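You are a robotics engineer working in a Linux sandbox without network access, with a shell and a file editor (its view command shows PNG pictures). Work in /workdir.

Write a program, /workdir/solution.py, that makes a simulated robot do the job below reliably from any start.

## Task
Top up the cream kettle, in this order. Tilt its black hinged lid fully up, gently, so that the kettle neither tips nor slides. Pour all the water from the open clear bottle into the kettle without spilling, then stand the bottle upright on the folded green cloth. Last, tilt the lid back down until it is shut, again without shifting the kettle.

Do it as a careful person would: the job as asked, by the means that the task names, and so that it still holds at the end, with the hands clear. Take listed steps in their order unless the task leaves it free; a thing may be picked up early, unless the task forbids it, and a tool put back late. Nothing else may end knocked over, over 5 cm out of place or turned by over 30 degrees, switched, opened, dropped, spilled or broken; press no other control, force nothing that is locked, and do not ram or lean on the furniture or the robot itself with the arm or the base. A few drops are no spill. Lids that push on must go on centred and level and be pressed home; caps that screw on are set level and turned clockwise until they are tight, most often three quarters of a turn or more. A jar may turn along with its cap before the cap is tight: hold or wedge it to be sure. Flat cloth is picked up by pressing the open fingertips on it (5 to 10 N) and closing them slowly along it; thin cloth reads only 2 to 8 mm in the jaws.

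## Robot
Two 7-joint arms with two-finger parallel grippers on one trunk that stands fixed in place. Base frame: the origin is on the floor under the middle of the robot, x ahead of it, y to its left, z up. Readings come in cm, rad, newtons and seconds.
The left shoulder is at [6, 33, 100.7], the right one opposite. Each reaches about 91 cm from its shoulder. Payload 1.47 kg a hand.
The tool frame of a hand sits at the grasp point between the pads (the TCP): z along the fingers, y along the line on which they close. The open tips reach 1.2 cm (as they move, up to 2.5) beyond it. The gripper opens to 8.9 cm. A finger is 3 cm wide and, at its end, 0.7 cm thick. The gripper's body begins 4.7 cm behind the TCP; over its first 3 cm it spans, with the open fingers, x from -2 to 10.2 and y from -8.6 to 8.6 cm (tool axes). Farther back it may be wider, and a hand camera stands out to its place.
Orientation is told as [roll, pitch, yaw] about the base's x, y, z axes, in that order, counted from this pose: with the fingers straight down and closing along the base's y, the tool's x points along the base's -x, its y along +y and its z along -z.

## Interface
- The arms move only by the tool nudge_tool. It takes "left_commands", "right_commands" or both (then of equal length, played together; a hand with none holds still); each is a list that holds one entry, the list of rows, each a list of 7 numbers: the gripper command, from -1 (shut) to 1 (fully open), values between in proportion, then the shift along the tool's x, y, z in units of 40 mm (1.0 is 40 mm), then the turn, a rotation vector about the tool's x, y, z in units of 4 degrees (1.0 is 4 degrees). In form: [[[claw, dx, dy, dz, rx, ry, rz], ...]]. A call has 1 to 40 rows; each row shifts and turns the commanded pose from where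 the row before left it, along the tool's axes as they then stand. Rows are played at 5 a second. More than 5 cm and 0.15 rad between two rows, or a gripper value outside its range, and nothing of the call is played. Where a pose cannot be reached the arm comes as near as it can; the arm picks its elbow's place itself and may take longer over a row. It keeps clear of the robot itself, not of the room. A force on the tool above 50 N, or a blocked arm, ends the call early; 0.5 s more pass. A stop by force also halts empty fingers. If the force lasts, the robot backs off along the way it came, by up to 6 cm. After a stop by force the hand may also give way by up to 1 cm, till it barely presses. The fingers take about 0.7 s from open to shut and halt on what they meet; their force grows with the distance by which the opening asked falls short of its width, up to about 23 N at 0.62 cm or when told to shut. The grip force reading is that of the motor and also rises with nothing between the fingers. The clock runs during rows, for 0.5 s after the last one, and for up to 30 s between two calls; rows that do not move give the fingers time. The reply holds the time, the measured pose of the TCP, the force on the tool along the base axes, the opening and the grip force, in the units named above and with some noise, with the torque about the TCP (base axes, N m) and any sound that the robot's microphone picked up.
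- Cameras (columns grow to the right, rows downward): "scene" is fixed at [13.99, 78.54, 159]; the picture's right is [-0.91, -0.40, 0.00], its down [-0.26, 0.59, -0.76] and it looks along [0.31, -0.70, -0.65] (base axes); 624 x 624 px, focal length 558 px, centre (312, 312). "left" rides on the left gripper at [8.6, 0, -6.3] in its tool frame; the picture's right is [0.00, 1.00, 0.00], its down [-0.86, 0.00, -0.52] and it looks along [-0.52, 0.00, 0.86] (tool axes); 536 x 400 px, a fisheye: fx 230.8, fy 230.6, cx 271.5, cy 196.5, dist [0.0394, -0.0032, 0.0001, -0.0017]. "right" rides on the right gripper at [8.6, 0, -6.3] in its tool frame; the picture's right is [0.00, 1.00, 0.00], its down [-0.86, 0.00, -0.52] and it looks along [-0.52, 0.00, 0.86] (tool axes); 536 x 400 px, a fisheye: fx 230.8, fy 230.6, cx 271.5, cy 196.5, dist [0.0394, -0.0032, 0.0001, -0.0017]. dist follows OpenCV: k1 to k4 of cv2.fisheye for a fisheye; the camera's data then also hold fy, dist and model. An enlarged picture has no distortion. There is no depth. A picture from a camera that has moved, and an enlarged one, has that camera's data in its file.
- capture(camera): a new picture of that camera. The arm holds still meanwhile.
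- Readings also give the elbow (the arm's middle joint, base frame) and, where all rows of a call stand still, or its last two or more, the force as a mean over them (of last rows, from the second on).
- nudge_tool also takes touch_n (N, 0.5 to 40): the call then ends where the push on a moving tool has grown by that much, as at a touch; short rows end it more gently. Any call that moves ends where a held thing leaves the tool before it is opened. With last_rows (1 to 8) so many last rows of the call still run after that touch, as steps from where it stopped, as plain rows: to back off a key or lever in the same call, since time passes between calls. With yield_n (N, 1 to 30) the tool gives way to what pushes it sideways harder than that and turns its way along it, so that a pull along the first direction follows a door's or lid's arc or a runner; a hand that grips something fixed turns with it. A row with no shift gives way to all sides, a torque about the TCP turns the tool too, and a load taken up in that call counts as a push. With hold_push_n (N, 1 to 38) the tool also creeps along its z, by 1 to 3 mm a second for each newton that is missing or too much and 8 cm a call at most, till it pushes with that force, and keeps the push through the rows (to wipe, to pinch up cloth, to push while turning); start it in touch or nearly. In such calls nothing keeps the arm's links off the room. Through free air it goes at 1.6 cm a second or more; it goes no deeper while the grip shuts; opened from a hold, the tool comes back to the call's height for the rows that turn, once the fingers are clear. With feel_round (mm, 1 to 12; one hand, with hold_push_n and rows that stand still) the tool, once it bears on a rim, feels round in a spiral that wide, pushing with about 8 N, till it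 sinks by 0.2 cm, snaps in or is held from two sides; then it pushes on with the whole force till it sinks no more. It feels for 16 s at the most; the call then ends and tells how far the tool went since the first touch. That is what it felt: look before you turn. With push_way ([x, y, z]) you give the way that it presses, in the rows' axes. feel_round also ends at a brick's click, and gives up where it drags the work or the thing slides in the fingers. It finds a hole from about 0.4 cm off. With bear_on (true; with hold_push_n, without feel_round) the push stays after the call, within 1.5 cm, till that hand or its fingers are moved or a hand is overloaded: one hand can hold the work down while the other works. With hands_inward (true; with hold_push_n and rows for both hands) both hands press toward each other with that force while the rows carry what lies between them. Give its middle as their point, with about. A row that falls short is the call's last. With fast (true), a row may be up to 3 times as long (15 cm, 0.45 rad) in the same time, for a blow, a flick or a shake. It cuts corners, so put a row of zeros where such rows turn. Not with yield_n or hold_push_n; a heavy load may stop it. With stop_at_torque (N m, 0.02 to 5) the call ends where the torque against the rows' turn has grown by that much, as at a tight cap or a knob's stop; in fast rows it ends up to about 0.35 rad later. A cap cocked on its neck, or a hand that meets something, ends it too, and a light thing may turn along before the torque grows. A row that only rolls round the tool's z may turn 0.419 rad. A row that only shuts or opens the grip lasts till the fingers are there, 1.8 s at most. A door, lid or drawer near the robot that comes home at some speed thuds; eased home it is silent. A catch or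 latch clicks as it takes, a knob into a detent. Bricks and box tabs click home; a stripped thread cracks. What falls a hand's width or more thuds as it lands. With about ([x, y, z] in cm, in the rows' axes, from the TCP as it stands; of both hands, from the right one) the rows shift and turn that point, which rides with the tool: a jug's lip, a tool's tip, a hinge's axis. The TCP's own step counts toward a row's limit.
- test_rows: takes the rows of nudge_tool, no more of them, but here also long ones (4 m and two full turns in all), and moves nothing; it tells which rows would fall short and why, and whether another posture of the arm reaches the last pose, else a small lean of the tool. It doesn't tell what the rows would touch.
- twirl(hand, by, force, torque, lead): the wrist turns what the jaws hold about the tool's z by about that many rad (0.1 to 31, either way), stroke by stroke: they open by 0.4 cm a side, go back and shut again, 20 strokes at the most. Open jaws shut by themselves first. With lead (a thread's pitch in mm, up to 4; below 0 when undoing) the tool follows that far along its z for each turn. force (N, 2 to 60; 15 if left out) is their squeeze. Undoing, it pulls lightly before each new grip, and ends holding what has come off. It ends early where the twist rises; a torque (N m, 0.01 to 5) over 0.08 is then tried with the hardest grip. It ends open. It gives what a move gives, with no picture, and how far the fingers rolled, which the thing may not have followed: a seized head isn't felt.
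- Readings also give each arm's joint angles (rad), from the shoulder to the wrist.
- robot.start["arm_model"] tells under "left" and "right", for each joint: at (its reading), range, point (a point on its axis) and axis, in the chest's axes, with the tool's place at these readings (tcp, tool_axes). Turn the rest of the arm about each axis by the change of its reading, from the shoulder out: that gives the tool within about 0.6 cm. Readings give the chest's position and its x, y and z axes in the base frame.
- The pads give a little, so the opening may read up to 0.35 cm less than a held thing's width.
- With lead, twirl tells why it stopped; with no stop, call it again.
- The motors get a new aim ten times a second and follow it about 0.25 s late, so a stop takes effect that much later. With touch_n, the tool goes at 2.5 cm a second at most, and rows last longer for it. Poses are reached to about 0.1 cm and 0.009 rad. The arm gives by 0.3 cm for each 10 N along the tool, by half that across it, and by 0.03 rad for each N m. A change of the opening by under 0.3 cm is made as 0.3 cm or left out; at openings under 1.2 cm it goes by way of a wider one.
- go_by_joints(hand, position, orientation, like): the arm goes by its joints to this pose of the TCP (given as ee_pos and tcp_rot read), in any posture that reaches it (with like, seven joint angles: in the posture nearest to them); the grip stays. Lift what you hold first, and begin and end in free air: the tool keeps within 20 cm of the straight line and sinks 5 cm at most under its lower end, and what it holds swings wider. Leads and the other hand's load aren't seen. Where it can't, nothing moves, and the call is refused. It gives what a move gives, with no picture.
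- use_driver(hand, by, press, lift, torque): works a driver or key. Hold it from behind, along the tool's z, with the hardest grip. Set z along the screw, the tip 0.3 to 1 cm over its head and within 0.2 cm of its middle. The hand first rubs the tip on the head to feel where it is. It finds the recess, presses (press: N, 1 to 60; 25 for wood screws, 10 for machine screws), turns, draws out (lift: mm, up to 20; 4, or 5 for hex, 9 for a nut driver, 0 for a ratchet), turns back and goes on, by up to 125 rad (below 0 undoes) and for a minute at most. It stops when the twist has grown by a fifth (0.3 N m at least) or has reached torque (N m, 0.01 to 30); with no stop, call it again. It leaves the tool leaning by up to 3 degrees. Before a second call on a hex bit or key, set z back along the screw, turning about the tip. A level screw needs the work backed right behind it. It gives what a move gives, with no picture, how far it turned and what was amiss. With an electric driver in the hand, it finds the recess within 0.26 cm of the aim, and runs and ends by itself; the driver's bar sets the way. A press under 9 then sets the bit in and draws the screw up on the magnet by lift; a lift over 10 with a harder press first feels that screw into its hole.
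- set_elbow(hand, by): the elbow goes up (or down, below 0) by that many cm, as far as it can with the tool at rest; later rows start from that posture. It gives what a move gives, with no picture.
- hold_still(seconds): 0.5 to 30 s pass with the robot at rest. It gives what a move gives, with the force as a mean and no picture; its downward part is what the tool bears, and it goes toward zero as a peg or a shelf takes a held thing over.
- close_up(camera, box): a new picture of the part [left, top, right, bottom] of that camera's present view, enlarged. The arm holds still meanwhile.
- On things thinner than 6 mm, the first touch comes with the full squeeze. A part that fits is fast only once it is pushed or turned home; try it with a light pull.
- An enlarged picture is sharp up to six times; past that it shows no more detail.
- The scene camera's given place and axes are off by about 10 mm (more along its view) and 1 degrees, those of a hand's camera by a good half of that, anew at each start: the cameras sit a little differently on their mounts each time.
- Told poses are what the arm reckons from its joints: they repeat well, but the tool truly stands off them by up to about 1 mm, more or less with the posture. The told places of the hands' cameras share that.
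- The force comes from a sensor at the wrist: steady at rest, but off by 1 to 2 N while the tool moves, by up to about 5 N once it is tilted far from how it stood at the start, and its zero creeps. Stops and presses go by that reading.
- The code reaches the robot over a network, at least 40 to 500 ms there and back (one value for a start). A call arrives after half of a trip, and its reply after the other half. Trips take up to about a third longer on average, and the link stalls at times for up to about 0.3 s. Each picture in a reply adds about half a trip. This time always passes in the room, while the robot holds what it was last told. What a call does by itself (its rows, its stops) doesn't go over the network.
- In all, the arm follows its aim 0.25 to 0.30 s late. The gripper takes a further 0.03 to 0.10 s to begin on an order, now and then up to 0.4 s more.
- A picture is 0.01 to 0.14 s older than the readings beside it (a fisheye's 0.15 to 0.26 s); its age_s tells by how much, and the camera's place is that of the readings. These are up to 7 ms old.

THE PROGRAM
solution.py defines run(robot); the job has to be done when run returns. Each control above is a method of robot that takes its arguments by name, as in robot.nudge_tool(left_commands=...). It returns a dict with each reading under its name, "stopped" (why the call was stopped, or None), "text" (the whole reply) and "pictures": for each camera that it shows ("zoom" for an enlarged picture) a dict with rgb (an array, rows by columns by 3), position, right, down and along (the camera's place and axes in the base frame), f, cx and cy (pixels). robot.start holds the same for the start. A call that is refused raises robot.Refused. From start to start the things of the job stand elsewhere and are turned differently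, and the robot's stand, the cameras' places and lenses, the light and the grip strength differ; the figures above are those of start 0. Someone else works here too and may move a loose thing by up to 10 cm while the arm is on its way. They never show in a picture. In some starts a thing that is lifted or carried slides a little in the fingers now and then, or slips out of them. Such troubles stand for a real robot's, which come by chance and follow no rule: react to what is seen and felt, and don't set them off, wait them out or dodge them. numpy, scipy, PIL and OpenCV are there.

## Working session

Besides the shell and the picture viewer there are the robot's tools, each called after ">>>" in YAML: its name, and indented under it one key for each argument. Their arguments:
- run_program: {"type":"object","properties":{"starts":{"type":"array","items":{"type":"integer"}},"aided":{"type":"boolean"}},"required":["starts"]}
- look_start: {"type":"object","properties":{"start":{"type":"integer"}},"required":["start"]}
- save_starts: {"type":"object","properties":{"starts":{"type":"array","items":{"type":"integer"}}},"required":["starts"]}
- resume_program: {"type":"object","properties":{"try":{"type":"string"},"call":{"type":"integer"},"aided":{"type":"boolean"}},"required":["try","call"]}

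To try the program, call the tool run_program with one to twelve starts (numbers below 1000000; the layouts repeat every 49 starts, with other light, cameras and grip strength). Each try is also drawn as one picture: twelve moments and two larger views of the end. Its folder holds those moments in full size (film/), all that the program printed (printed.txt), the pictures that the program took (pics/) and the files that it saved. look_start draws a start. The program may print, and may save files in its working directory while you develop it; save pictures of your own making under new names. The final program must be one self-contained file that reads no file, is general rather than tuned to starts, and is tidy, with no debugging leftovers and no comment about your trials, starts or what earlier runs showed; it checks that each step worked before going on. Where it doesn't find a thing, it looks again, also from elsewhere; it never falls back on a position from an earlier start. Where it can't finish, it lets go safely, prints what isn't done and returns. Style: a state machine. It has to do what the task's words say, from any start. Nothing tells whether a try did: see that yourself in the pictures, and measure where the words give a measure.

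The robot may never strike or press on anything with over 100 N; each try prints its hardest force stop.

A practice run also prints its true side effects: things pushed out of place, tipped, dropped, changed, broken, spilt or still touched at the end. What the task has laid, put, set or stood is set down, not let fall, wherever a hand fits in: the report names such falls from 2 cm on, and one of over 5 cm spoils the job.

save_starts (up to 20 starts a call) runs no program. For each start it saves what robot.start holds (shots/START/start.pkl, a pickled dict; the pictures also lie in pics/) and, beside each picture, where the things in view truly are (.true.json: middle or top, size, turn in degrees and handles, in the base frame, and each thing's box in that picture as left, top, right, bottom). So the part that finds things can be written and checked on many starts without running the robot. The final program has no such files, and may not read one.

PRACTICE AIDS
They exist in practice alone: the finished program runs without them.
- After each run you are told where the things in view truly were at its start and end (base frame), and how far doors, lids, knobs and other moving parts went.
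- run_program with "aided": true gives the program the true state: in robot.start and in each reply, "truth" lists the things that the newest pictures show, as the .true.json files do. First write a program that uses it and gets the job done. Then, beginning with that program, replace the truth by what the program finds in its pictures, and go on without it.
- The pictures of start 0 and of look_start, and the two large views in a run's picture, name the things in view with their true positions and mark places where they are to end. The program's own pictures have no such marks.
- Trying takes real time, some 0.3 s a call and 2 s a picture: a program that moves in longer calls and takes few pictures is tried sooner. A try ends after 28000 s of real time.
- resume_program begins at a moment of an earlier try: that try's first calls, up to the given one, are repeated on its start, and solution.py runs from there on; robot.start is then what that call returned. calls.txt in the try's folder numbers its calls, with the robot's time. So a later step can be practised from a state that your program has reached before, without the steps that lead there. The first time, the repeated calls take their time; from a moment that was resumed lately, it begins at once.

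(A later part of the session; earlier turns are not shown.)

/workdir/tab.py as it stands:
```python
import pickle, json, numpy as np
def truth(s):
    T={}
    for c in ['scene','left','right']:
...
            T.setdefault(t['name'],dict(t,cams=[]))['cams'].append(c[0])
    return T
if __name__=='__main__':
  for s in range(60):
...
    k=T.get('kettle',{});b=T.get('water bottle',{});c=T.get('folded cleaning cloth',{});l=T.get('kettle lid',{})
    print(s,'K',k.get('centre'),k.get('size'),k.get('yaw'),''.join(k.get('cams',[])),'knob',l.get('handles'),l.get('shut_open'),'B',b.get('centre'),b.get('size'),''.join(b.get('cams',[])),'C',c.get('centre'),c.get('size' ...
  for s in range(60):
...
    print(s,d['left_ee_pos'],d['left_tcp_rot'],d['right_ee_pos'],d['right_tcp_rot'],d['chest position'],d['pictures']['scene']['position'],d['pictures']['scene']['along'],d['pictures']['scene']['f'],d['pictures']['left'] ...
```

```bash
cd /workdir; cat parts/c_body.py parts/d_views.py
```

```text
# ------------------------------------------------------------------------------------------------
# Moving and feeling
# ------------------------------------------------------------------------------------------------

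class Trouble(Exception):
    """A step has not gone as it should."""


def other(hand):
    return HANDS[1 - HANDS.index(hand)]


def paced(start, goals, stride, swing):
    """Evenly timed poses from start through the goals, with a soft start and a soft end."""
    corners = [start, *goals]
    efforts = [max(norm(place_of(b) - place_of(a)) / stride, norm(turn_vector(rot_of(inverse(a) @ b))) / swing, 1e-6)
               for a, b in zip(corners, corners[1:])]
    marks = np.concatenate([[0.0], np.cumsum(efforts)])
    count = int(np.ceil(marks[-1])) + (3 if marks[-1] > 1 else 0)
    speeds = np.minimum(np.minimum(np.arange(1, count + 1), np.arange(count, 0, -1)), 4.0)
    out = []
    for at in np.interp(np.cumsum(speeds) / speeds.sum() * marks[-1], marks, np.arange(len(marks))):
        leg = min(int(at), len(goals) - 1)
        out.append(blend(corners[leg], corners[leg + 1], at - leg))
    return out


class Body:
    """The two arms, moved by poses instead of rows."""

    def __init__(self, robot):
        self.robot = robot
        self.readings = dict(robot.start)
        self.arms = {hand: Arm(hand, robot.start) for hand in HANDS}
        self.claws = dict.fromkeys(HANDS, 1.0)

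    def read(self, hand, name):
        return np.array(self.readings[f"{hand}_{name}"], float)

    def joints(self, hand):
        return self.read(hand, "joint angles")

    def opening(self, hand):
        return float(self.read(hand, "opening"))

    def tool(self, hand):
        return pose(Rotation.from_euler("xyz", self.read(hand, "tcp_rot")).as_matrix() @ TOOL_DOWN,
                    self.read(hand, "ee_pos"))

    def balls(self, hand):
        limb, palm, _ = self.arms[hand].balls(self.joints(hand), self.opening(hand))
        return np.concatenate([limb[0], palm[0]]), np.concatenate([limb[1], palm[1]])

    def note(self, reply):
        """Keeps the reply's readings; tells whether the call ran to its end."""
        self.readings.update(reply)
        return not reply["stopped"]

    def rest(self, seconds):
        self.note(self.robot.hold_still(seconds=seconds))

    def force(self, hand, seconds=0.6):
        """The mean force on the resting tool."""
        self.rest(seconds)
        return self.read(hand, "mean force")

    def play(self, hand, start, poses, **options):
        """Plays one row for each pose; tells whether nothing stopped them. A call that breaks off is taken up again."""
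        breaks = 0
        while poses:
            steps = [inverse(a) @ b for a, b in zip([start, *poses], poses[:ROWS_IN_A_CALL])]
            rows = [[self.claws[hand], *(place_of(step) / 4.0).tolist(), *(np.degrees(turn_vector(rot_of(step))) / 4.0).tolist()]
                    for step in steps]
            try:
                if not self.note(self.robot.nudge_tool(**{f"{hand}_commands": [rows]}, **options)):
                    return False
                start, poses = poses[len(rows) - 1], poses[len(rows):]
            except self.robot.Refused as refusal:
                breaks += 1
                self.rest(1.0)
                if breaks > 2:
                    raise Trouble(f"the {hand} hand's move was refused: {refusal}") from refusal
                start = self.tool(hand)
                poses = poses[int(np.argmin([distance(start, p) for p in poses[:len(rows)]])):]
        return True

    def glide(self, hand, goals, stride=2.5, swing=0.09, **options):
        """Goes through the goals on straight lines, so many cm and rad in a row."""
        start = self.tool(hand)
        if not self.play(hand, start, paced(start, goals, stride, swing), **options):
            raise Trouble(f"the {hand} hand was stopped: {self.readings['stopped']}")
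        if distance(self.tool(hand), goals[-1]) > 1.0:
            raise Trouble(f"the {hand} hand fell short of its aim")

    def jaws(self, hand, opening, rows=1):
        """Sets the jaws, in so many rows; gives the opening they come to."""
        claws = np.linspace(self.claws[hand], 2 * opening / JAW_SPAN - 1, rows + 1)[1:].tolist()
        self.claws[hand] = claws[-1]
        self.note(self.robot.nudge_tool(**{f"{hand}_commands": [[[claw] + [0.0] * 6 for claw in claws + claws[-1:]]]}))
        return self.opening(hand)

    def hop(self, hand, q):
        """Goes by the joints to a posture; tells whether the robot took the order."""
        tool = self.arms[hand].tool_pose(q)
        angles = Rotation.from_matrix(rot_of(tool) @ TOOL_DOWN).as_euler("xyz")
        try:
            reply = self.robot.go_by_joints(hand=hand, position=place_of(tool).tolist(), orientation=angles.tolist(),
                                            like=q.tolist())
        except self.robot.Refused:
            self.rest(0.5)
            return False
        if not self.note(reply):
            raise Trouble(f"the {hand} arm was stopped: {reply['stopped']}")
        return True

    def follow_route(self, hand, route):
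        """Goes along the postures in hops so short that the robot has no other way to choose."""
        at, stride = -1, 0.45
        while at < len(route) - 1:
            ahead = at + 1
            while ahead + 1 < len(route) and np.abs(route[ahead + 1] - self.joints(hand)).max() < stride:
                ahead += 1
            if self.hop(hand, route[ahead]):
                at = ahead
            elif ahead > at + 1:
                stride /= 2
            else:
                self.glide(hand, [self.arms[hand].tool_pose(route[ahead])])
                at = ahead


GIVE = 0.014


class ForceZero:
    """The force sensor's zero, which shifts as the tool tilts: a weight that isn't there, and an offset in the tool."""

    def __init__(self, body, hand):
        self.body, self.hand, self.samples = body, hand, []

    def terms(self):
        return np.hstack([np.eye(3), rot_of(self.body.tool(self.hand))])

    def sample(self):
        """Notes the force on the free tool."""
        self.samples.append((self.body.force(self.hand, 1.5), self.terms()))

    def push(self):
        """The force that something now puts on the tool."""
        forces, terms = (np.concatenate(part) for part in zip(*self.samples))
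        zero = np.linalg.solve(terms.T @ terms + np.diag([0.3, 0.3, 0.003, 0.01, 0.01, 0.003]), terms.T @ forces)
        return self.body.force(self.hand) - self.terms() @ zero


# ------------------------------------------------------------------------------------------------
# Pictures
# ------------------------------------------------------------------------------------------------

CAMERAS = ("left", "right", "scene")


def camera_pose(picture):
    axes = np.column_stack([picture["right"], picture["down"], picture["along"]])
    return pose(Rotation.from_matrix(axes).as_matrix(), picture["position"])


@dataclass
class View:
    """One picture with its camera. The camera sits on a carrier; its mount's error is a pose in the carrier's frame."""
    camera: str
    picture: dict
    carrier: np.ndarray
    arms: tuple
    error: np.ndarray = field(default_factory=pose)

    @property
    def pose(self):
        return self.carrier @ self.error @ inverse(self.carrier) @ camera_pose(self.picture)

    def project(self, points):
        p, lens = carried(inverse(self.pose), points), self.picture
        radius = np.maximum(norm(p[..., :2]), 1e-9)
        angle = np.arctan2(radius, p[..., 2])
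        if "dist" in lens:
            bent = np.minimum(angle, 1.5) * np.polyval([*lens["dist"][::-1], 1.0], np.minimum(angle, 1.5) ** 2)
        else:
            bent = np.tan(np.minimum(angle, 1.5))
        return p[..., :2] * (bent / radius)[..., None] * [lens["f"], lens.get("fy", lens["f"])] + [lens["cx"], lens["cy"]]


class Cameras:
    """Takes pictures and knows how each camera truly sits on its mount."""

    def __init__(self, body):
        self.body = body
        self.lenses = body.robot.start["pictures"]
        self.errors = dict.fromkeys(CAMERAS, pose())
        self.mounts = {camera: inverse(self.carrier(camera)) @ camera_pose(self.lenses[camera]) for camera in CAMERAS}

    def carrier(self, camera):
        return self.body.tool(camera) if camera in HANDS else camera_pose(self.lenses[camera])

    def view(self, camera, picture):
        arms = tuple(np.concatenate(part) for part in zip(*(self.body.balls(hand) for hand in HANDS)))
        return View(camera, picture, self.carrier(camera), arms, self.errors[camera])

    def wide(self, camera):
        return self.view(camera, self.body.robot.capture(camera=camera)["pictures"][camera])

    def close(self, camera, middle, radius):
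        """A picture that a ball of this radius fills, or None where the camera doesn't face it."""
        placed, lens = self.carrier(camera) @ self.mounts[camera], self.lenses[camera]
        now = dict(lens, position=place_of(placed), right=placed[:3, 0], down=placed[:3, 1], along=placed[:3, 2])
        spot, size = self.view(camera, now).project(middle), np.array(lens["rgb"].shape[1::-1])
        if np.any(spot < 0) or np.any(spot > size):
            return None
        half = max(lens["f"] * np.arctan2(radius, norm(middle - place_of(placed))), size[0] / 12)
        if half > 150:
            return self.wide(camera)
        spot = np.clip(spot, half, size - half)
        box = [int(edge) for edge in (*(spot - half), *(spot + half))]
        return self.view(camera, self.body.robot.close_up(camera=camera, box=box)["pictures"]["zoom"])

    def all_close(self, middle, radius):
        return [view for view in (self.close(camera, middle, radius) for camera in CAMERAS) if view]

    def aimed(self, hand, eye, target, roll=0.0):
        """The tool's pose at which its camera looks from eye at target."""
        along = unit(target - eye)
        right = unit(np.cross(along, UP + [0.3, 0.0, 0.0]))
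        return pose(np.column_stack([right, np.cross(along, right), along]) @ turn(UP, roll), eye) @ inverse(self.mounts[hand])
```

```bash
cd /workdir; cat parts/z_job.py; cat aided.py; cat show.py dev.py
```

```text
# ------------------------------------------------------------------------------------------------
# The job
# ------------------------------------------------------------------------------------------------

LID_IS_UP = np.radians(78.5)
LID_IS_SHUT = np.radians(4.0)
# Where the right camera stands, what it looks at and how it is rolled; the left one mirrors this.
SURVEY = (((46.0, -30.0, 126.0), (56.0, -18.0, BENCH), -1.0), ((54.0, -14.0, 130.0), (58.0, -8.0, BENCH), 0.7))
PARKED = ((30.0, -56.0, 138.0), (54.0, -12.0, BENCH), 0.0)


class State(Enum):
    SURVEY = "survey the bench"
    LOOK = "look at what is left to do"
    RAISE_LID = "tilt the lid up"
    TAKE = "take the bottle"
    POUR = "pour the water into the kettle"
    STAND = "stand the bottle down"
    LOWER_LID = "tilt the lid shut"
    RECOVER = "get clear"
    DONE = "done"


class Job:
    """The state machine: each step does its part, checks it and names the next state."""

    def __init__(self, robot):
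        self.body = Body(robot)
        self.cameras = Cameras(self.body)
        self.eyes = Eyes(self.cameras)
        self.rng = np.random.default_rng(0)
        self.scene = Scene()
        self.poured = False
        self.hold = None
        self.way_out = None

    def run(self):
        steps = {State.SURVEY: self.survey, State.LOOK: self.look, State.RAISE_LID: self.raise_lid, State.TAKE: self.take,
                 State.POUR: self.pour, State.STAND: self.stand, State.LOWER_LID: self.lower_lid, State.RECOVER: self.recover}
        state, tries = State.SURVEY, Counter()
        while state is not State.DONE:
            tries[state] += 1
            if tries[state] > (20 if state in (State.LOOK, State.RECOVER) else 5):
                return print(f"Not finished: could not {state.value}.")
            print(f"{self.body.readings['time_s']:.0f} s: {state.value}")
            try:
                state = steps[state]()
            except Trouble as trouble:
                print(f"  {trouble}")
                state = State.RECOVER

    # Getting about

    def surroundings(self, hand):
        return replace(self.scene, idle_arm=self.body.balls(other(hand)))

    def travel(self, hand, goal):
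        """Brings the arm to a posture by way of the airway."""
        arm, held = self.body.arms[hand], inverse(self.hold["grip"]) if self.hold and self.hold["hand"] == hand else None
        route = plan_route(arm, self.body.joints(hand), goal, self.surroundings(hand), self.rng, held)
        if route is None:
            raise Trouble(f"no clear route for the {hand} arm")
        self.body.follow_route(hand, route)
        trace("route", hand, goal, self.body.joints(hand))

    def point_camera(self, hand, eye, target, roll):
        mirror = np.array([1.0, -self.body.arms[hand].side, 1.0])
        goal = self.cameras.aimed(hand, eye * mirror, target * mirror, roll * mirror[1])
        if distance(self.body.tool(hand), goal) > 1.5:
            way = plan_posture(self.body.arms[hand], goal, self.surroundings(hand), self.rng)
            if way is None:
                raise Trouble(f"the {hand} camera can't get to its place")
            self.travel(hand, way["first"])

    def park(self, hand):
        self.point_camera(hand, *PARKED)

    def parked_scenes(self):
        for hand in HANDS:
            self.park(hand)
        return {hand: self.surroundings(hand) for hand in HANDS}

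    def get_clear(self):
        """Leaves the thing at which a hand is, by the way that was noted for it."""
        if self.way_out:
            hand, opening, off = self.way_out
            self.body.jaws(hand, opening, rows=8)
            self.body.glide(hand, [off], stride=0.7)
            self.way_out = hand, opening, hovering(self.body.arms[hand], off)
            self.body.glide(hand, [self.way_out[2]], stride=1.5)
            self.way_out = None

    # The states

    def survey(self):
        views = [self.cameras.view(camera, self.cameras.lenses[camera]) for camera in CAMERAS]
        for hand in HANDS:
            self.park(hand)
        for hand in HANDS:
            for viewpoint in (*SURVEY, PARKED):
                self.point_camera(hand, *viewpoint)
                views.append(self.cameras.wide(hand))
        self.eyes.calibrate(views + [self.cameras.wide("scene")])
        return State.LOOK

    def look(self):
        for hand in HANDS:
            self.park(hand)
        self.scene = self.eyes.everything()
        if not self.poured:
            return State.TAKE if self.scene.lid > LID_IS_UP else State.RAISE_LID
        if norm(self.scene.bottle[:2] - self.scene.cloth[:2]) > 4.5:
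            return State.TAKE
        return State.LOWER_LID if self.scene.lid > LID_IS_SHUT else State.DONE

    def raise_lid(self):
        return self.tilt_lid(LID_OPEN)

    def lower_lid(self):
        return self.tilt_lid(0.0)

    def tilt_lid(self, goal):
        body, scenes = self.body, self.parked_scenes()
        way = best_of(plan_lid(body.arms[hand], scenes[hand], self.rng, slip) for slip in (0.0, 1.2) for hand in HANDS[::-1])
        if way is None:
            raise Trouble("the lid's knob is out of reach")
        hand, planned = way["hand"], self.scene
        trace("lid way", way)
        body.jaws(hand, KNOB_JAWS)
        ends = ["shut", "open"] if planned.lid < LID_OPEN / 2 else ["open", "shut"]
        zero = ForceZero(body, hand)
        for end in ends[::-1]:
            self.travel(hand, way[end])
            zero.sample()
        for back in (KNOB_APPROACH, 0.0):
            self.scene = self.eyes.kettle(self.scene)
            if distance(self.scene.kettle, planned.kettle) > 1.5:
                raise Trouble("the kettle is no longer where it was")
            self.way_out = hand, KNOB_JAWS, knob_pose(self.scene.kettle, self.scene.lid, way, KNOB_APPROACH)
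            body.glide(hand, [knob_pose(self.scene.kettle, self.scene.lid, way, back)], stride=0.5, touch_n=6.0)
        zero.sample()
        if abs(body.jaws(hand, 0.0, rows=10) - 2 * KNOB_RADIUS + 0.15) > 0.4:
            raise Trouble("the fingers have not found the knob")
        self.swing_lid(way, goal, zero)
        self.get_clear()
        return State.LOOK

    def swing_lid(self, way, goal, zero):
        """Carries the knob round the hinge in short steps, giving way to what it feels, until the lid meets its stop."""
        body, hand, kettle = self.body, way["hand"], self.scene.kettle
        start, sense = self.scene.lid, np.sign(goal - self.scene.lid)
        angles = [*np.linspace(start, goal - sense * 0.045, 21), *(goal + sense * np.radians([-1.6, -0.8, 0.0, 0.6, 1.2, 1.8]))]
        aim, given = body.tool(hand), np.zeros(3)
        for angle in angles:
            goal_pose = shifted(knob_pose(kettle, angle, way), given)
            self.way_out = hand, KNOB_JAWS, shifted(knob_pose(kettle, angle, way, KNOB_APPROACH), given)
            if not body.play(hand, aim, between(aim, goal_pose, 3)):
                raise Trouble("the lid's swing was stopped")
            aim, push = goal_pose, zero.push()
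            forward = sense * unit(np.cross(kettle[:3, 1], carried(kettle @ lid_swing(angle), KNOB) - carried(kettle, HINGE)))
            trace("swing", np.degrees(angle), push, push @ forward, given)
            if body.opening(hand) < 1.8:
                raise Trouble("the knob has slipped from the fingers")
            given = given + GIVE * push
            if norm(given) > 1.0:
                raise Trouble("the lid does not go the way it should")
            if abs(angle - goal) < 0.04 and push @ forward < -1.6:
                break
        body.play(hand, aim, [shifted(aim, 1.5 * GIVE * push)])

    def take(self):
        body, scenes = self.body, self.parked_scenes()
        if self.poured:
            ways = (plan_shift(body.arms[hand], bottle_grip(*grip), scenes[hand], self.rng) for grip in GRIPS for hand in HANDS)
        else:
            ways = (plan_take_and_pour(body.arms[hand], bottle_grip(*grip), veers, scenes[hand], self.rng)
                    for grip in GRIPS for hand in HANDS for veers in ((-2.0, 0.0), (0.0, 2.0)))
        way = best_of(ways)
        if way is None:
            raise Trouble("no way to take the bottle")
        hand, grip, planned = way["hand"], way["grip"], self.scene.bottle
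        trace("take way", way)
        body.jaws(hand, JAW_SPAN)
        self.travel(hand, way["hover"])
        for back in (BOTTLE_APPROACH, 0.0):
            self.scene = self.eyes.bottle(self.scene)
            if norm(self.scene.bottle - planned) > 1.5:
                raise Trouble("the bottle is no longer where it was")
            self.way_out = hand, JAW_SPAN, upright(self.scene.bottle, way, BOTTLE_APPROACH) @ grip
            body.glide(hand, [upright(self.scene.bottle, way, back) @ grip], stride=0.5, touch_n=4.0)
        foot, bare = self.scene.bottle, body.force(hand, 1.5)
        if abs(body.jaws(hand, 0.0, rows=12) - GRIP_JAWS + 0.2) > 0.5:
            raise Trouble("the fingers have not found the bottle")
        self.hold, self.way_out = dict(way, origin=foot), None
        self.scene = replace(self.scene, bottle=None)
        body.glide(hand, [upright(foot + 2.0 * UP, way) @ grip], stride=0.4)
        self.hold["weight"] = bare[2] - body.force(hand, 1.5)[2]
        trace("weight", self.hold["weight"])
        body.glide(hand, [aloft(foot, way) @ grip], stride=1.5)
        return State.STAND if self.poured else State.POUR

    def pour(self):
        body, hand, grip, way = self.body, self.hold["hand"], self.hold["grip"], self.hold["pour"]
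        self.travel(hand, way["ready"])
        planned, self.scene = self.scene, self.eyes.kettle(self.scene)
        if distance(self.scene.kettle, planned.kettle) > 1.5:
            raise Trouble("the kettle is no longer where it was")

        def tilt(start, end, rate):
            tilts = np.radians(np.linspace(start, end, int(abs(end - start) / 5) + 1))
            body.glide(hand, [pouring(self.scene.kettle, way, at) @ grip for at in tilts], 1.2, np.radians(rate) / 5)

        full = body.force(hand, 2.0)
        tilt(0, 55, 12.0)
        self.eyes.held(self.hold)
        tilt(55, np.degrees(FULL_TILT), 4.0)
        trace("poured", body.force(hand, 3.0), body.force(hand, 2.0), body.joints(hand), way["first"])
        self.eyes.held(self.hold)
        tilt(np.degrees(FULL_TILT), 0, 15.0)
        trace("lighter", body.force(hand, 2.0)[2] - full[2], self.hold["weight"])
        self.poured = True
        return State.STAND

    def stand(self):
        body, hand, grip = self.body, self.hold["hand"], self.hold["grip"]
        arm = body.arms[hand]
        self.scene = self.eyes.cloth(self.scene)
        for foot, near in product((self.scene.cloth, self.hold["origin"]), (body.joints(hand), None)):
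            way = plan_stand(arm, foot, grip, self.surroundings(hand), self.rng, near)
            if way and plan_route(arm, body.joints(hand), way["first"], self.surroundings(hand), self.rng, inverse(grip)) is not None:
                break
        else:
            raise Trouble("no way to stand the bottle down")
        trace("stand way", way, foot)
        self.travel(hand, way["first"])
        planned = self.scene.cloth
        body.glide(hand, [upright(foot + 5.0 * UP, way) @ grip], stride=1.5)
        self.scene = self.eyes.cloth(self.scene)
        self.eyes.held(self.hold)
        if norm(self.scene.cloth - planned) > 1.5:
            raise Trouble("the cloth is no longer where it was")
        start = body.tool(hand)
        if body.play(hand, start, between(start, upright(foot - 2.0 * UP, way) @ grip, 50), touch_n=2.5):
            raise Trouble("the bottle has not touched down")
        self.way_out = hand, JAW_SPAN, shifted(body.tool(hand), -BOTTLE_APPROACH * heading(way["facing"]))
        self.hold, self.scene = None, replace(self.scene, bottle=foot)
        self.get_clear()
        return State.LOOK

    def recover(self):
        self.get_clear()
        if self.hold and self.body.opening(self.hold["hand"]) < 4:
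            hand, self.hold = self.hold["hand"], None
            self.body.jaws(hand, JAW_SPAN)
            self.body.glide(hand, [hovering(self.body.arms[hand], self.body.tool(hand))])
        if self.hold:
            hand = self.hold["hand"]
            self.body.glide(hand, [shifted(self.body.tool(hand), UP * max(0.1, CARRYING_HEIGHT - place_of(self.body.tool(hand) @ inverse(self.hold["grip"]))[2]))])
            if not self.poured:
                self.hold["pour"] = plan_pour(self.body.arms[hand], self.hold["grip"], self.surroundings(hand), self.rng, near=self.hold["pour"]["first"])
            return State.STAND if self.poured else State.POUR
        return State.LOOK


def run(robot):
    Job(robot).run()
"""Development harness: logging robot, true-state eyes."""
import pickle, numpy as np, cv2
import sol
from sol import *
from dev import true_scene
D=np.degrees
class Log:
    def __init__(s,robot): s.r=robot; s.start=robot.start; s.Refused=robot.Refused; s.log=[]; s.truth={}; s.note(robot.start); s.looks=[]
    def note(s,rep):
        now={t['name']:t for t in rep.get('truth',[])}
        for n,t in now.items():
            if n in s.truth and n in('kettle','folded cleaning cloth','water bottle') and norm(np.array(t['centre'])-s.truth[n]['centre'])>0.45 and not (n=='water bottle' and JOB and JOB[0].hold): print('   [truth]',rep.get('time_s'),n,'moved',s.truth[n]['centre'],'->',t['centre'],t.get('tilt'))
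        s.truth.update(now)
    def __getattr__(s,n):
        f=getattr(s.r,n)
        def g(**k):
            try: rep=f(**k)
            except s.Refused as e: print('   [refused]',n,str(e)[:100]); raise
            s.note(rep); s.log.append((n,k,{a:b for a,b in rep.items() if a not in('pictures',)})); return rep
        return g
    def save(s): pickle.dump(s.log,open('log.pkl','wb')); pickle.dump(s.looks,open('looks.pkl','wb'))
JOB=[]
def pack(v): return dict(camera=v.camera,carrier=v.carrier,arms=v.arms,error=v.error,picture=dict(v.picture,rgb=cv2.imencode('.png',np.ascontiguousarray(v.picture['rgb']))[1]))
def unpack(d): return View(d['camera'],dict(d['picture'],rgb=cv2.imdecode(d['picture']['rgb'],1)),d['carrier'],d['arms'],d['error'])
def record(robot,kind,views,**extra):
    robot.looks.append(dict(kind=kind,views=[pack(v) for v in views],truth=dict(robot.truth),time=JOB[0].body.readings['time_s'],**extra))
class TrueEyes:
    def __init__(s,cameras): s.c=cameras; s.r=cameras.body.robot
    def true(s):
        sc=true_scene(s.r.truth); sc.lid=np.radians(s.r.truth['kettle lid']['now']); sc.bottle[2]=s.r.truth['water bottle']['foot_top_z'][0]; return sc
    def got(s,kind,views,**e): s.c.body.rest(0.5); record(s.r,kind,views,**e); return s.true()
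    def calibrate(s,views): s.got('calibrate',views)
    def everything(s):
        sc=s.got('wide',[s.c.wide(c) for c in CAMERAS]); s.kettle(sc); return s.true()
    def kettle(s,sc):
        t=s.got('kettle',s.c.all_close(place_of(sc.kettle)-4*UP,17.)); return replace(sc,kettle=t.kettle,lid=t.lid)
    def bottle(s,sc): return replace(sc,bottle=s.got('bottle',s.c.all_close(sc.bottle+13*UP,14.)).bottle)
    def cloth(s,sc): return replace(sc,cloth=s.got('cloth',[s.c.wide(c) for c in CAMERAS]).cloth)
    def held(s,hold):
        b=s.c.body.tool(hold['hand'])@inverse(hold['grip']); s.got('held',s.c.all_close(carried(b,15*UP),14.),frame=b,hand=hold['hand'])
def fmt(x):
    if isinstance(x,dict): return '{'+' '.join(f'{k}:{fmt(v)}' for k,v in x.items() if k in('hand','score','spin','lean','slip','facing','veer','wary','pour'))+'}'
    if isinstance(x,str): return x
    return str(np.round(x,2))
def trace(*a):
    t=JOB[0].body.robot.truth; extra=''
    if a[0]=='route' and np.abs(a[2]-a[3]).max()<0.15: return
    if a[0]=='swing' and t: extra=f"lid {t['kettle lid']['now']} {t['kettle']['centre']} {t['kettle']['yaw']} {t['kettle']['tilt']}"
    print('   ',*map(fmt,a),extra)
def run(robot,true_eyes=True):
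    robot=Log(robot); sol.trace=trace
    if true_eyes: sol.Eyes=TrueEyes
    try:
        JOB.append(Job(robot)); JOB[0].run()
    finally: robot.save()
from aided import *; from mont import mont; import sys,glob
def looks(n): 
    L=pickle.load(open(glob.glob(f'/workdir/runs/{int(n):03d}_*/looks.pkl')[0],'rb'))
    for l in L: l['views']=[unpack(v) for v in l['views']]
    return L
if __name__=='__main__':
    L=looks(sys.argv[1]); print([(i,l['kind'],len(l['views'])) for i,l in enumerate(L)])
    V=[(i,v) for i in map(int,sys.argv[3:]) for v in L[i]['views']]
    mont([v.picture['rgb'][...,::-1] for i,v in V],'view/a.png',int(3/float(sys.argv[2])),float(sys.argv[2]),[f'{i} {v.camera}' for i,v in V])
import pickle, json, numpy as np
import sol
from sol import *
from tab import truth
def true_scene(T):
    k=T['kettle']; l=T['kettle lid']; yaw=np.arctan2(l['axis'][1],l['axis'][0])-np.pi/2
    R=turn(UP,yaw); K=pose(R,np.array(l['pivot'])-R@HINGE)
    b=T['water bottle']; c=T['folded cleaning cloth']
    return Scene(kettle=K,bottle=np.array(b['centre'][:2]+[BENCH]),cloth=np.array(c['centre'][:2]+[BENCH+2.1]))
def load(s):
    return pickle.load(open(f'/workdir/shots/{s}/start.pkl','rb')), truth(s)
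```

```bash
cd /workdir; cat > solution.py <<'E'
import time, os
def run(robot):
    def T(name,f):
        t=time.time(); f(); print(name, round(time.time()-t,2), time.time())
    T('hold10',lambda:robot.hold_still(seconds=10))
    T('hold0.5',lambda:robot.hold_still(seconds=0.5))
    T('cap scene',lambda:robot.capture(camera='scene'))
    T('cap left',lambda:robot.capture(camera='left'))
    T('zoom left',lambda:robot.close_up(camera='left',box=[200,100,400,300]))
    T('zoom scene',lambda:robot.close_up(camera='scene',box=[200,100,400,300]))
    r=[]
    T('nudge 25',lambda:r.append(robot.nudge_tool(left_commands=[[[1,0,0,-0.05,0,0,0]]*25])))
    print(list(r[0].get('pictures',{})))
    T('nudge 1',lambda:robot.nudge_tool(left_commands=[[[1,0,0,-0.05,0,0,0]]]))
    print(os.cpu_count())
E
```

```text
(no output)
```

>>> run_program:
  starts: [0,9,28,1]

```text
start 0: the program ran to its end; ended at 18 s after 8 calls; force stops 0; side effects: none; picture: runs/023_start0/film.png
truly, at the start (base frame, cm): kettle lid middle [69.1, -16.2, 96.0], turned to -0.0 degrees (shut 0.0, open 82.0); water bottle middle [48.3, 10.7, 86.6], turned -123.0 degrees; kettle middle [68.0, -13.8, 85.9], turned 116.0 degrees; folded cleaning cloth middle [49.7, 36.2, 77.0], turned -25.0 degrees
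truly, at the end (base frame, cm): kettle lid middle [69.1, -16.2, 96.0], turned to -0.0 degrees (shut 0.0, open 82.0); water bottle middle [48.3, 10.7, 86.6], turned -123.0 degrees; kettle middle [68.0, -13.8, 85.9], turned 116.0 degrees; folded cleaning cloth middle [49.7, 36.2, 77.0], turned -25.0 degrees
truly, parts that move: kettle lid turns from 0 (shut) to 82 (open) degrees: -0 at the start, -0 to -0 on the way, -0 at the end
hold10 10.57 1798191706.2229555
hold0.5 1.8 1798191708.0280852
cap scene 1.41 1798191709.4333105
cap left 1.63 1798191711.061891
zoom left 1.91 1798191712.9719296
zoom scene 1.43 1798191714.3982632
nudge 25 6.63 1798191721.0288234
[]
nudge 1 1.73 1798191722.7582636
2

start 9: the program ran to its end; ended at 21 s after 8 calls; force stops 0; side effects: none; picture: runs/023_start9/film.png
truly, at the start (base frame, cm): kettle lid middle [68.3, -25.7, 95.9], turned to -0.0 degrees (shut 0.0, open 82.0); water bottle middle [66.5, -3.3, 86.6], turned -85.0 degrees; kettle middle [68.4, -22.9, 85.8], turned 89.0 degrees; folded cleaning cloth middle [58.8, 25.5, 77.0], turned -45.0 degrees
truly, at the end (base frame, cm): kettle lid middle [68.3, -25.7, 95.9], turned to -0.0 degrees (shut 0.0, open 82.0); water bottle middle [66.5, -3.3, 86.6], turned -85.0 degrees; kettle middle [68.4, -22.9, 85.8], turned 89.0 degrees; folded cleaning cloth middle [58.8, 25.5, 77.0], turned -45.0 degrees
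truly, parts that move: kettle lid turns from 0 (shut) to 82 (open) degrees: -0 at the start, -0 to -0 on the way, -0 at the end
hold10 10.47 1798191706.277662
hold0.5 2.56 1798191708.8344305
cap scene 1.8 1798191710.6388144
cap left 2.82 1798191713.460397
zoom left 2.21 1798191715.667164
zoom scene 2.16 1798191717.8288713
nudge 25 8.68 1798191726.508833
[]
nudge 1 2.86 1798191729.3661237
2

start 28: the program ran to its end; ended at 19 s after 8 calls; force stops 0; side effects: none; picture: runs/023_start28/film.png
truly, at the start (base frame, cm): kettle lid middle [55.1, -25.3, 95.9], turned to -0.0 degrees (shut 0.0, open 82.0); water bottle middle [63.9, 8.7, 86.6], turned -27.0 degrees; kettle middle [56.7, -27.7, 85.8], turned -54.0 degrees; folded cleaning cloth middle [60.9, 35.3, 77.0], turned -162.0 degrees
truly, at the end (base frame, cm): kettle lid middle [55.1, -25.3, 95.9], turned to -0.0 degrees (shut 0.0, open 82.0); water bottle middle [63.9, 8.7, 86.6], turned -27.0 degrees; kettle middle [56.7, -27.7, 85.8], turned -54.0 degrees; folded cleaning cloth middle [60.9, 35.3, 77.0], turned -162.0 degrees
truly, parts that move: kettle lid turns from 0 (shut) to 82 (open) degrees: -0 at the start, -0 to -0 on the way, -0 at the end
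hold10 10.21 1798191705.9529908
hold0.5 2.49 1798191708.4403338
cap scene 1.63 1798191710.075028
cap left 1.76 1798191711.8314247
zoom left 2.03 1798191713.8629627
zoom scene 1.04 1798191714.9013052
nudge 25 6.57 1798191721.467776
[]
nudge 1 1.91 1798191723.3799782
2

start 1: the program ran to its end; ended at 22 s after 8 calls; force stops 0; side effects: none; picture: runs/023_start1/film.png
truly, at the start (base frame, cm): kettle lid middle [68.0, -26.1, 96.0], turned to -0.0 degrees (shut 0.0, open 82.0); water bottle middle [50.9, 3.4, 86.6], turned -141.0 degrees; kettle middle [66.3, -28.0, 85.9], turned -133.0 degrees; folded cleaning cloth middle [55.7, 37.4, 77.0], turned 17.0 degrees
truly, at the end (base frame, cm): kettle lid middle [68.0, -26.1, 96.0], turned to -0.0 degrees (shut 0.0, open 82.0); water bottle middle [50.9, 3.4, 86.6], turned -141.0 degrees; kettle middle [66.3, -28.0, 85.9], turned -133.0 degrees; folded cleaning cloth middle [55.7, 37.4, 77.0], turned 17.0 degrees
truly, parts that move: kettle lid turns from 0 (shut) to 82 (open) degrees: -0 at the start, -0 to -0 on the way, -0 at the end
hold10 10.1 1798191705.788932
hold0.5 2.28 1798191708.0687606
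cap scene 1.85 1798191709.913967
cap left 2.29 1798191712.2024202
zoom left 2.68 1798191714.8799005
zoom scene 2.17 1798191717.0490148
nudge 25 8.26 1798191725.3073332
[]
nudge 1 2.63 1798191727.935193
2
```

```bash
cd /workdir; for d in $(ls -d runs/* | tail -4); do echo $d; cat $d/printed.txt; done
```

```text
runs/023_start0
hold10 10.57 1798191706.2229555
hold0.5 1.8 1798191708.0280852
cap scene 1.41 1798191709.4333105
cap left 1.63 1798191711.061891
zoom left 1.91 1798191712.9719296
zoom scene 1.43 1798191714.3982632
nudge 25 6.63 1798191721.0288234
[]
nudge 1 1.73 1798191722.7582636
2
runs/023_start1
hold10 10.1 1798191705.788932
hold0.5 2.28 1798191708.0687606
cap scene 1.85 1798191709.913967
cap left 2.29 1798191712.2024202
zoom left 2.68 1798191714.8799005
zoom scene 2.17 1798191717.0490148
nudge 25 8.26 1798191725.3073332
[]
nudge 1 2.63 1798191727.935193
2
runs/023_start28
hold10 10.21 1798191705.9529908
hold0.5 2.49 1798191708.4403338
cap scene 1.63 1798191710.075028
cap left 1.76 1798191711.8314247
zoom left 2.03 1798191713.8629627
zoom scene 1.04 1798191714.9013052
nudge 25 6.57 1798191721.467776
[]
nudge 1 1.91 1798191723.3799782
2
runs/023_start9
hold10 10.47 1798191706.277662
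hold0.5 2.56 1798191708.8344305
cap scene 1.8 1798191710.6388144
cap left 2.82 1798191713.460397
zoom left 2.21 1798191715.667164
zoom scene 2.16 1798191717.8288713
nudge 25 8.68 1798191726.508833
[]
nudge 1 2.86 1798191729.3661237
2
```

```bash
cd /workdir; cat mont.py tab.py; python show.py 22 1.0 0; python -c "
from PIL import Image; print(Image.open('view/a.png').size)"
```

```text
import sys, cv2, numpy as np
def mont(files,out,cols=4,scale=1.0,labels=None):
    ims=[cv2.imread(f) if isinstance(f,str) else f for f in files]
    ims=[cv2.resize(i,None,fx=scale,fy=scale,interpolation=cv2.INTER_AREA if scale<1 else cv2.INTER_CUBIC) for i in ims]
    h=max(i.shape[0] for i in ims);w=max(i.shape[1] for i in ims)
    rows=(len(ims)+cols-1)//cols
    M=np.zeros((rows*h,cols*w,3),np.uint8)
    for n,i in enumerate(ims):
        if labels: i=i.copy(); cv2.putText(i,str(labels[n]),(5,20),0,0.6,(0,255,255),2)
        M[n//cols*h:n//cols*h+i.shape[0],n%cols*w:n%cols*w+i.shape[1]]=i
    cv2.imwrite(out,M)
import pickle, json, numpy as np
def truth(s):
    T={}
    for c in ['scene','left','right']:
        for t in json.load(open(f'/workdir/shots/{s}/pics/000_{c}.true.json'))['things']:
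            T.setdefault(t['name'],dict(t,cams=[]))['cams'].append(c[0])
    return T
if __name__=='__main__':
  for s in range(60):
    T=truth(s); d=pickle.load(open(f'/workdir/shots/{s}/start.pkl','rb'))
    k=T.get('kettle',{});b=T.get('water bottle',{});c=T.get('folded cleaning cloth',{});l=T.get('kettle lid',{})
    print(s,'K',k.get('centre'),k.get('size'),k.get('yaw'),''.join(k.get('cams',[])),'knob',l.get('handles'),l.get('shut_open'),'B',b.get('centre'),b.get('size'),''.join(b.get('cams',[])),'C',c.get('centre'),c.get('size'),c.get('yaw'),''.join(c.get('cams',[])), [n for n in T if n not in('kettle','water bottle','folded cleaning cloth','kettle lid')])
  for s in range(60):
    d=pickle.load(open(f'/workdir/shots/{s}/start.pkl','rb'))
    print(s,d['left_ee_pos'],d['left_tcp_rot'],d['right_ee_pos'],d['right_tcp_rot'],d['chest position'],d['pictures']['scene']['position'],d['pictures']['scene']['along'],d['pictures']['scene']['f'],d['pictures']['left']['f'])
[(0, 'calibrate', 10), (1, 'wide', 3), (2, 'kettle', 3), (3, 'kettle', 3), (4, 'kettle', 3), (5, 'wide', 3), (6, 'kettle', 3), (7, 'bottle', 3), (8, 'bottle', 3), (9, 'kettle', 3), (10, 'held', 3), (11, 'held', 3), (12, 'cloth', 3), (13, 'cloth', 3), (14, 'held', 3), (15, 'wide', 3), (16, 'kettle', 3), (17, 'kettle', 3), (18, 'kettle', 3), (19, 'wide', 3), (20, 'kettle', 3)]
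(1872, 2496)
```

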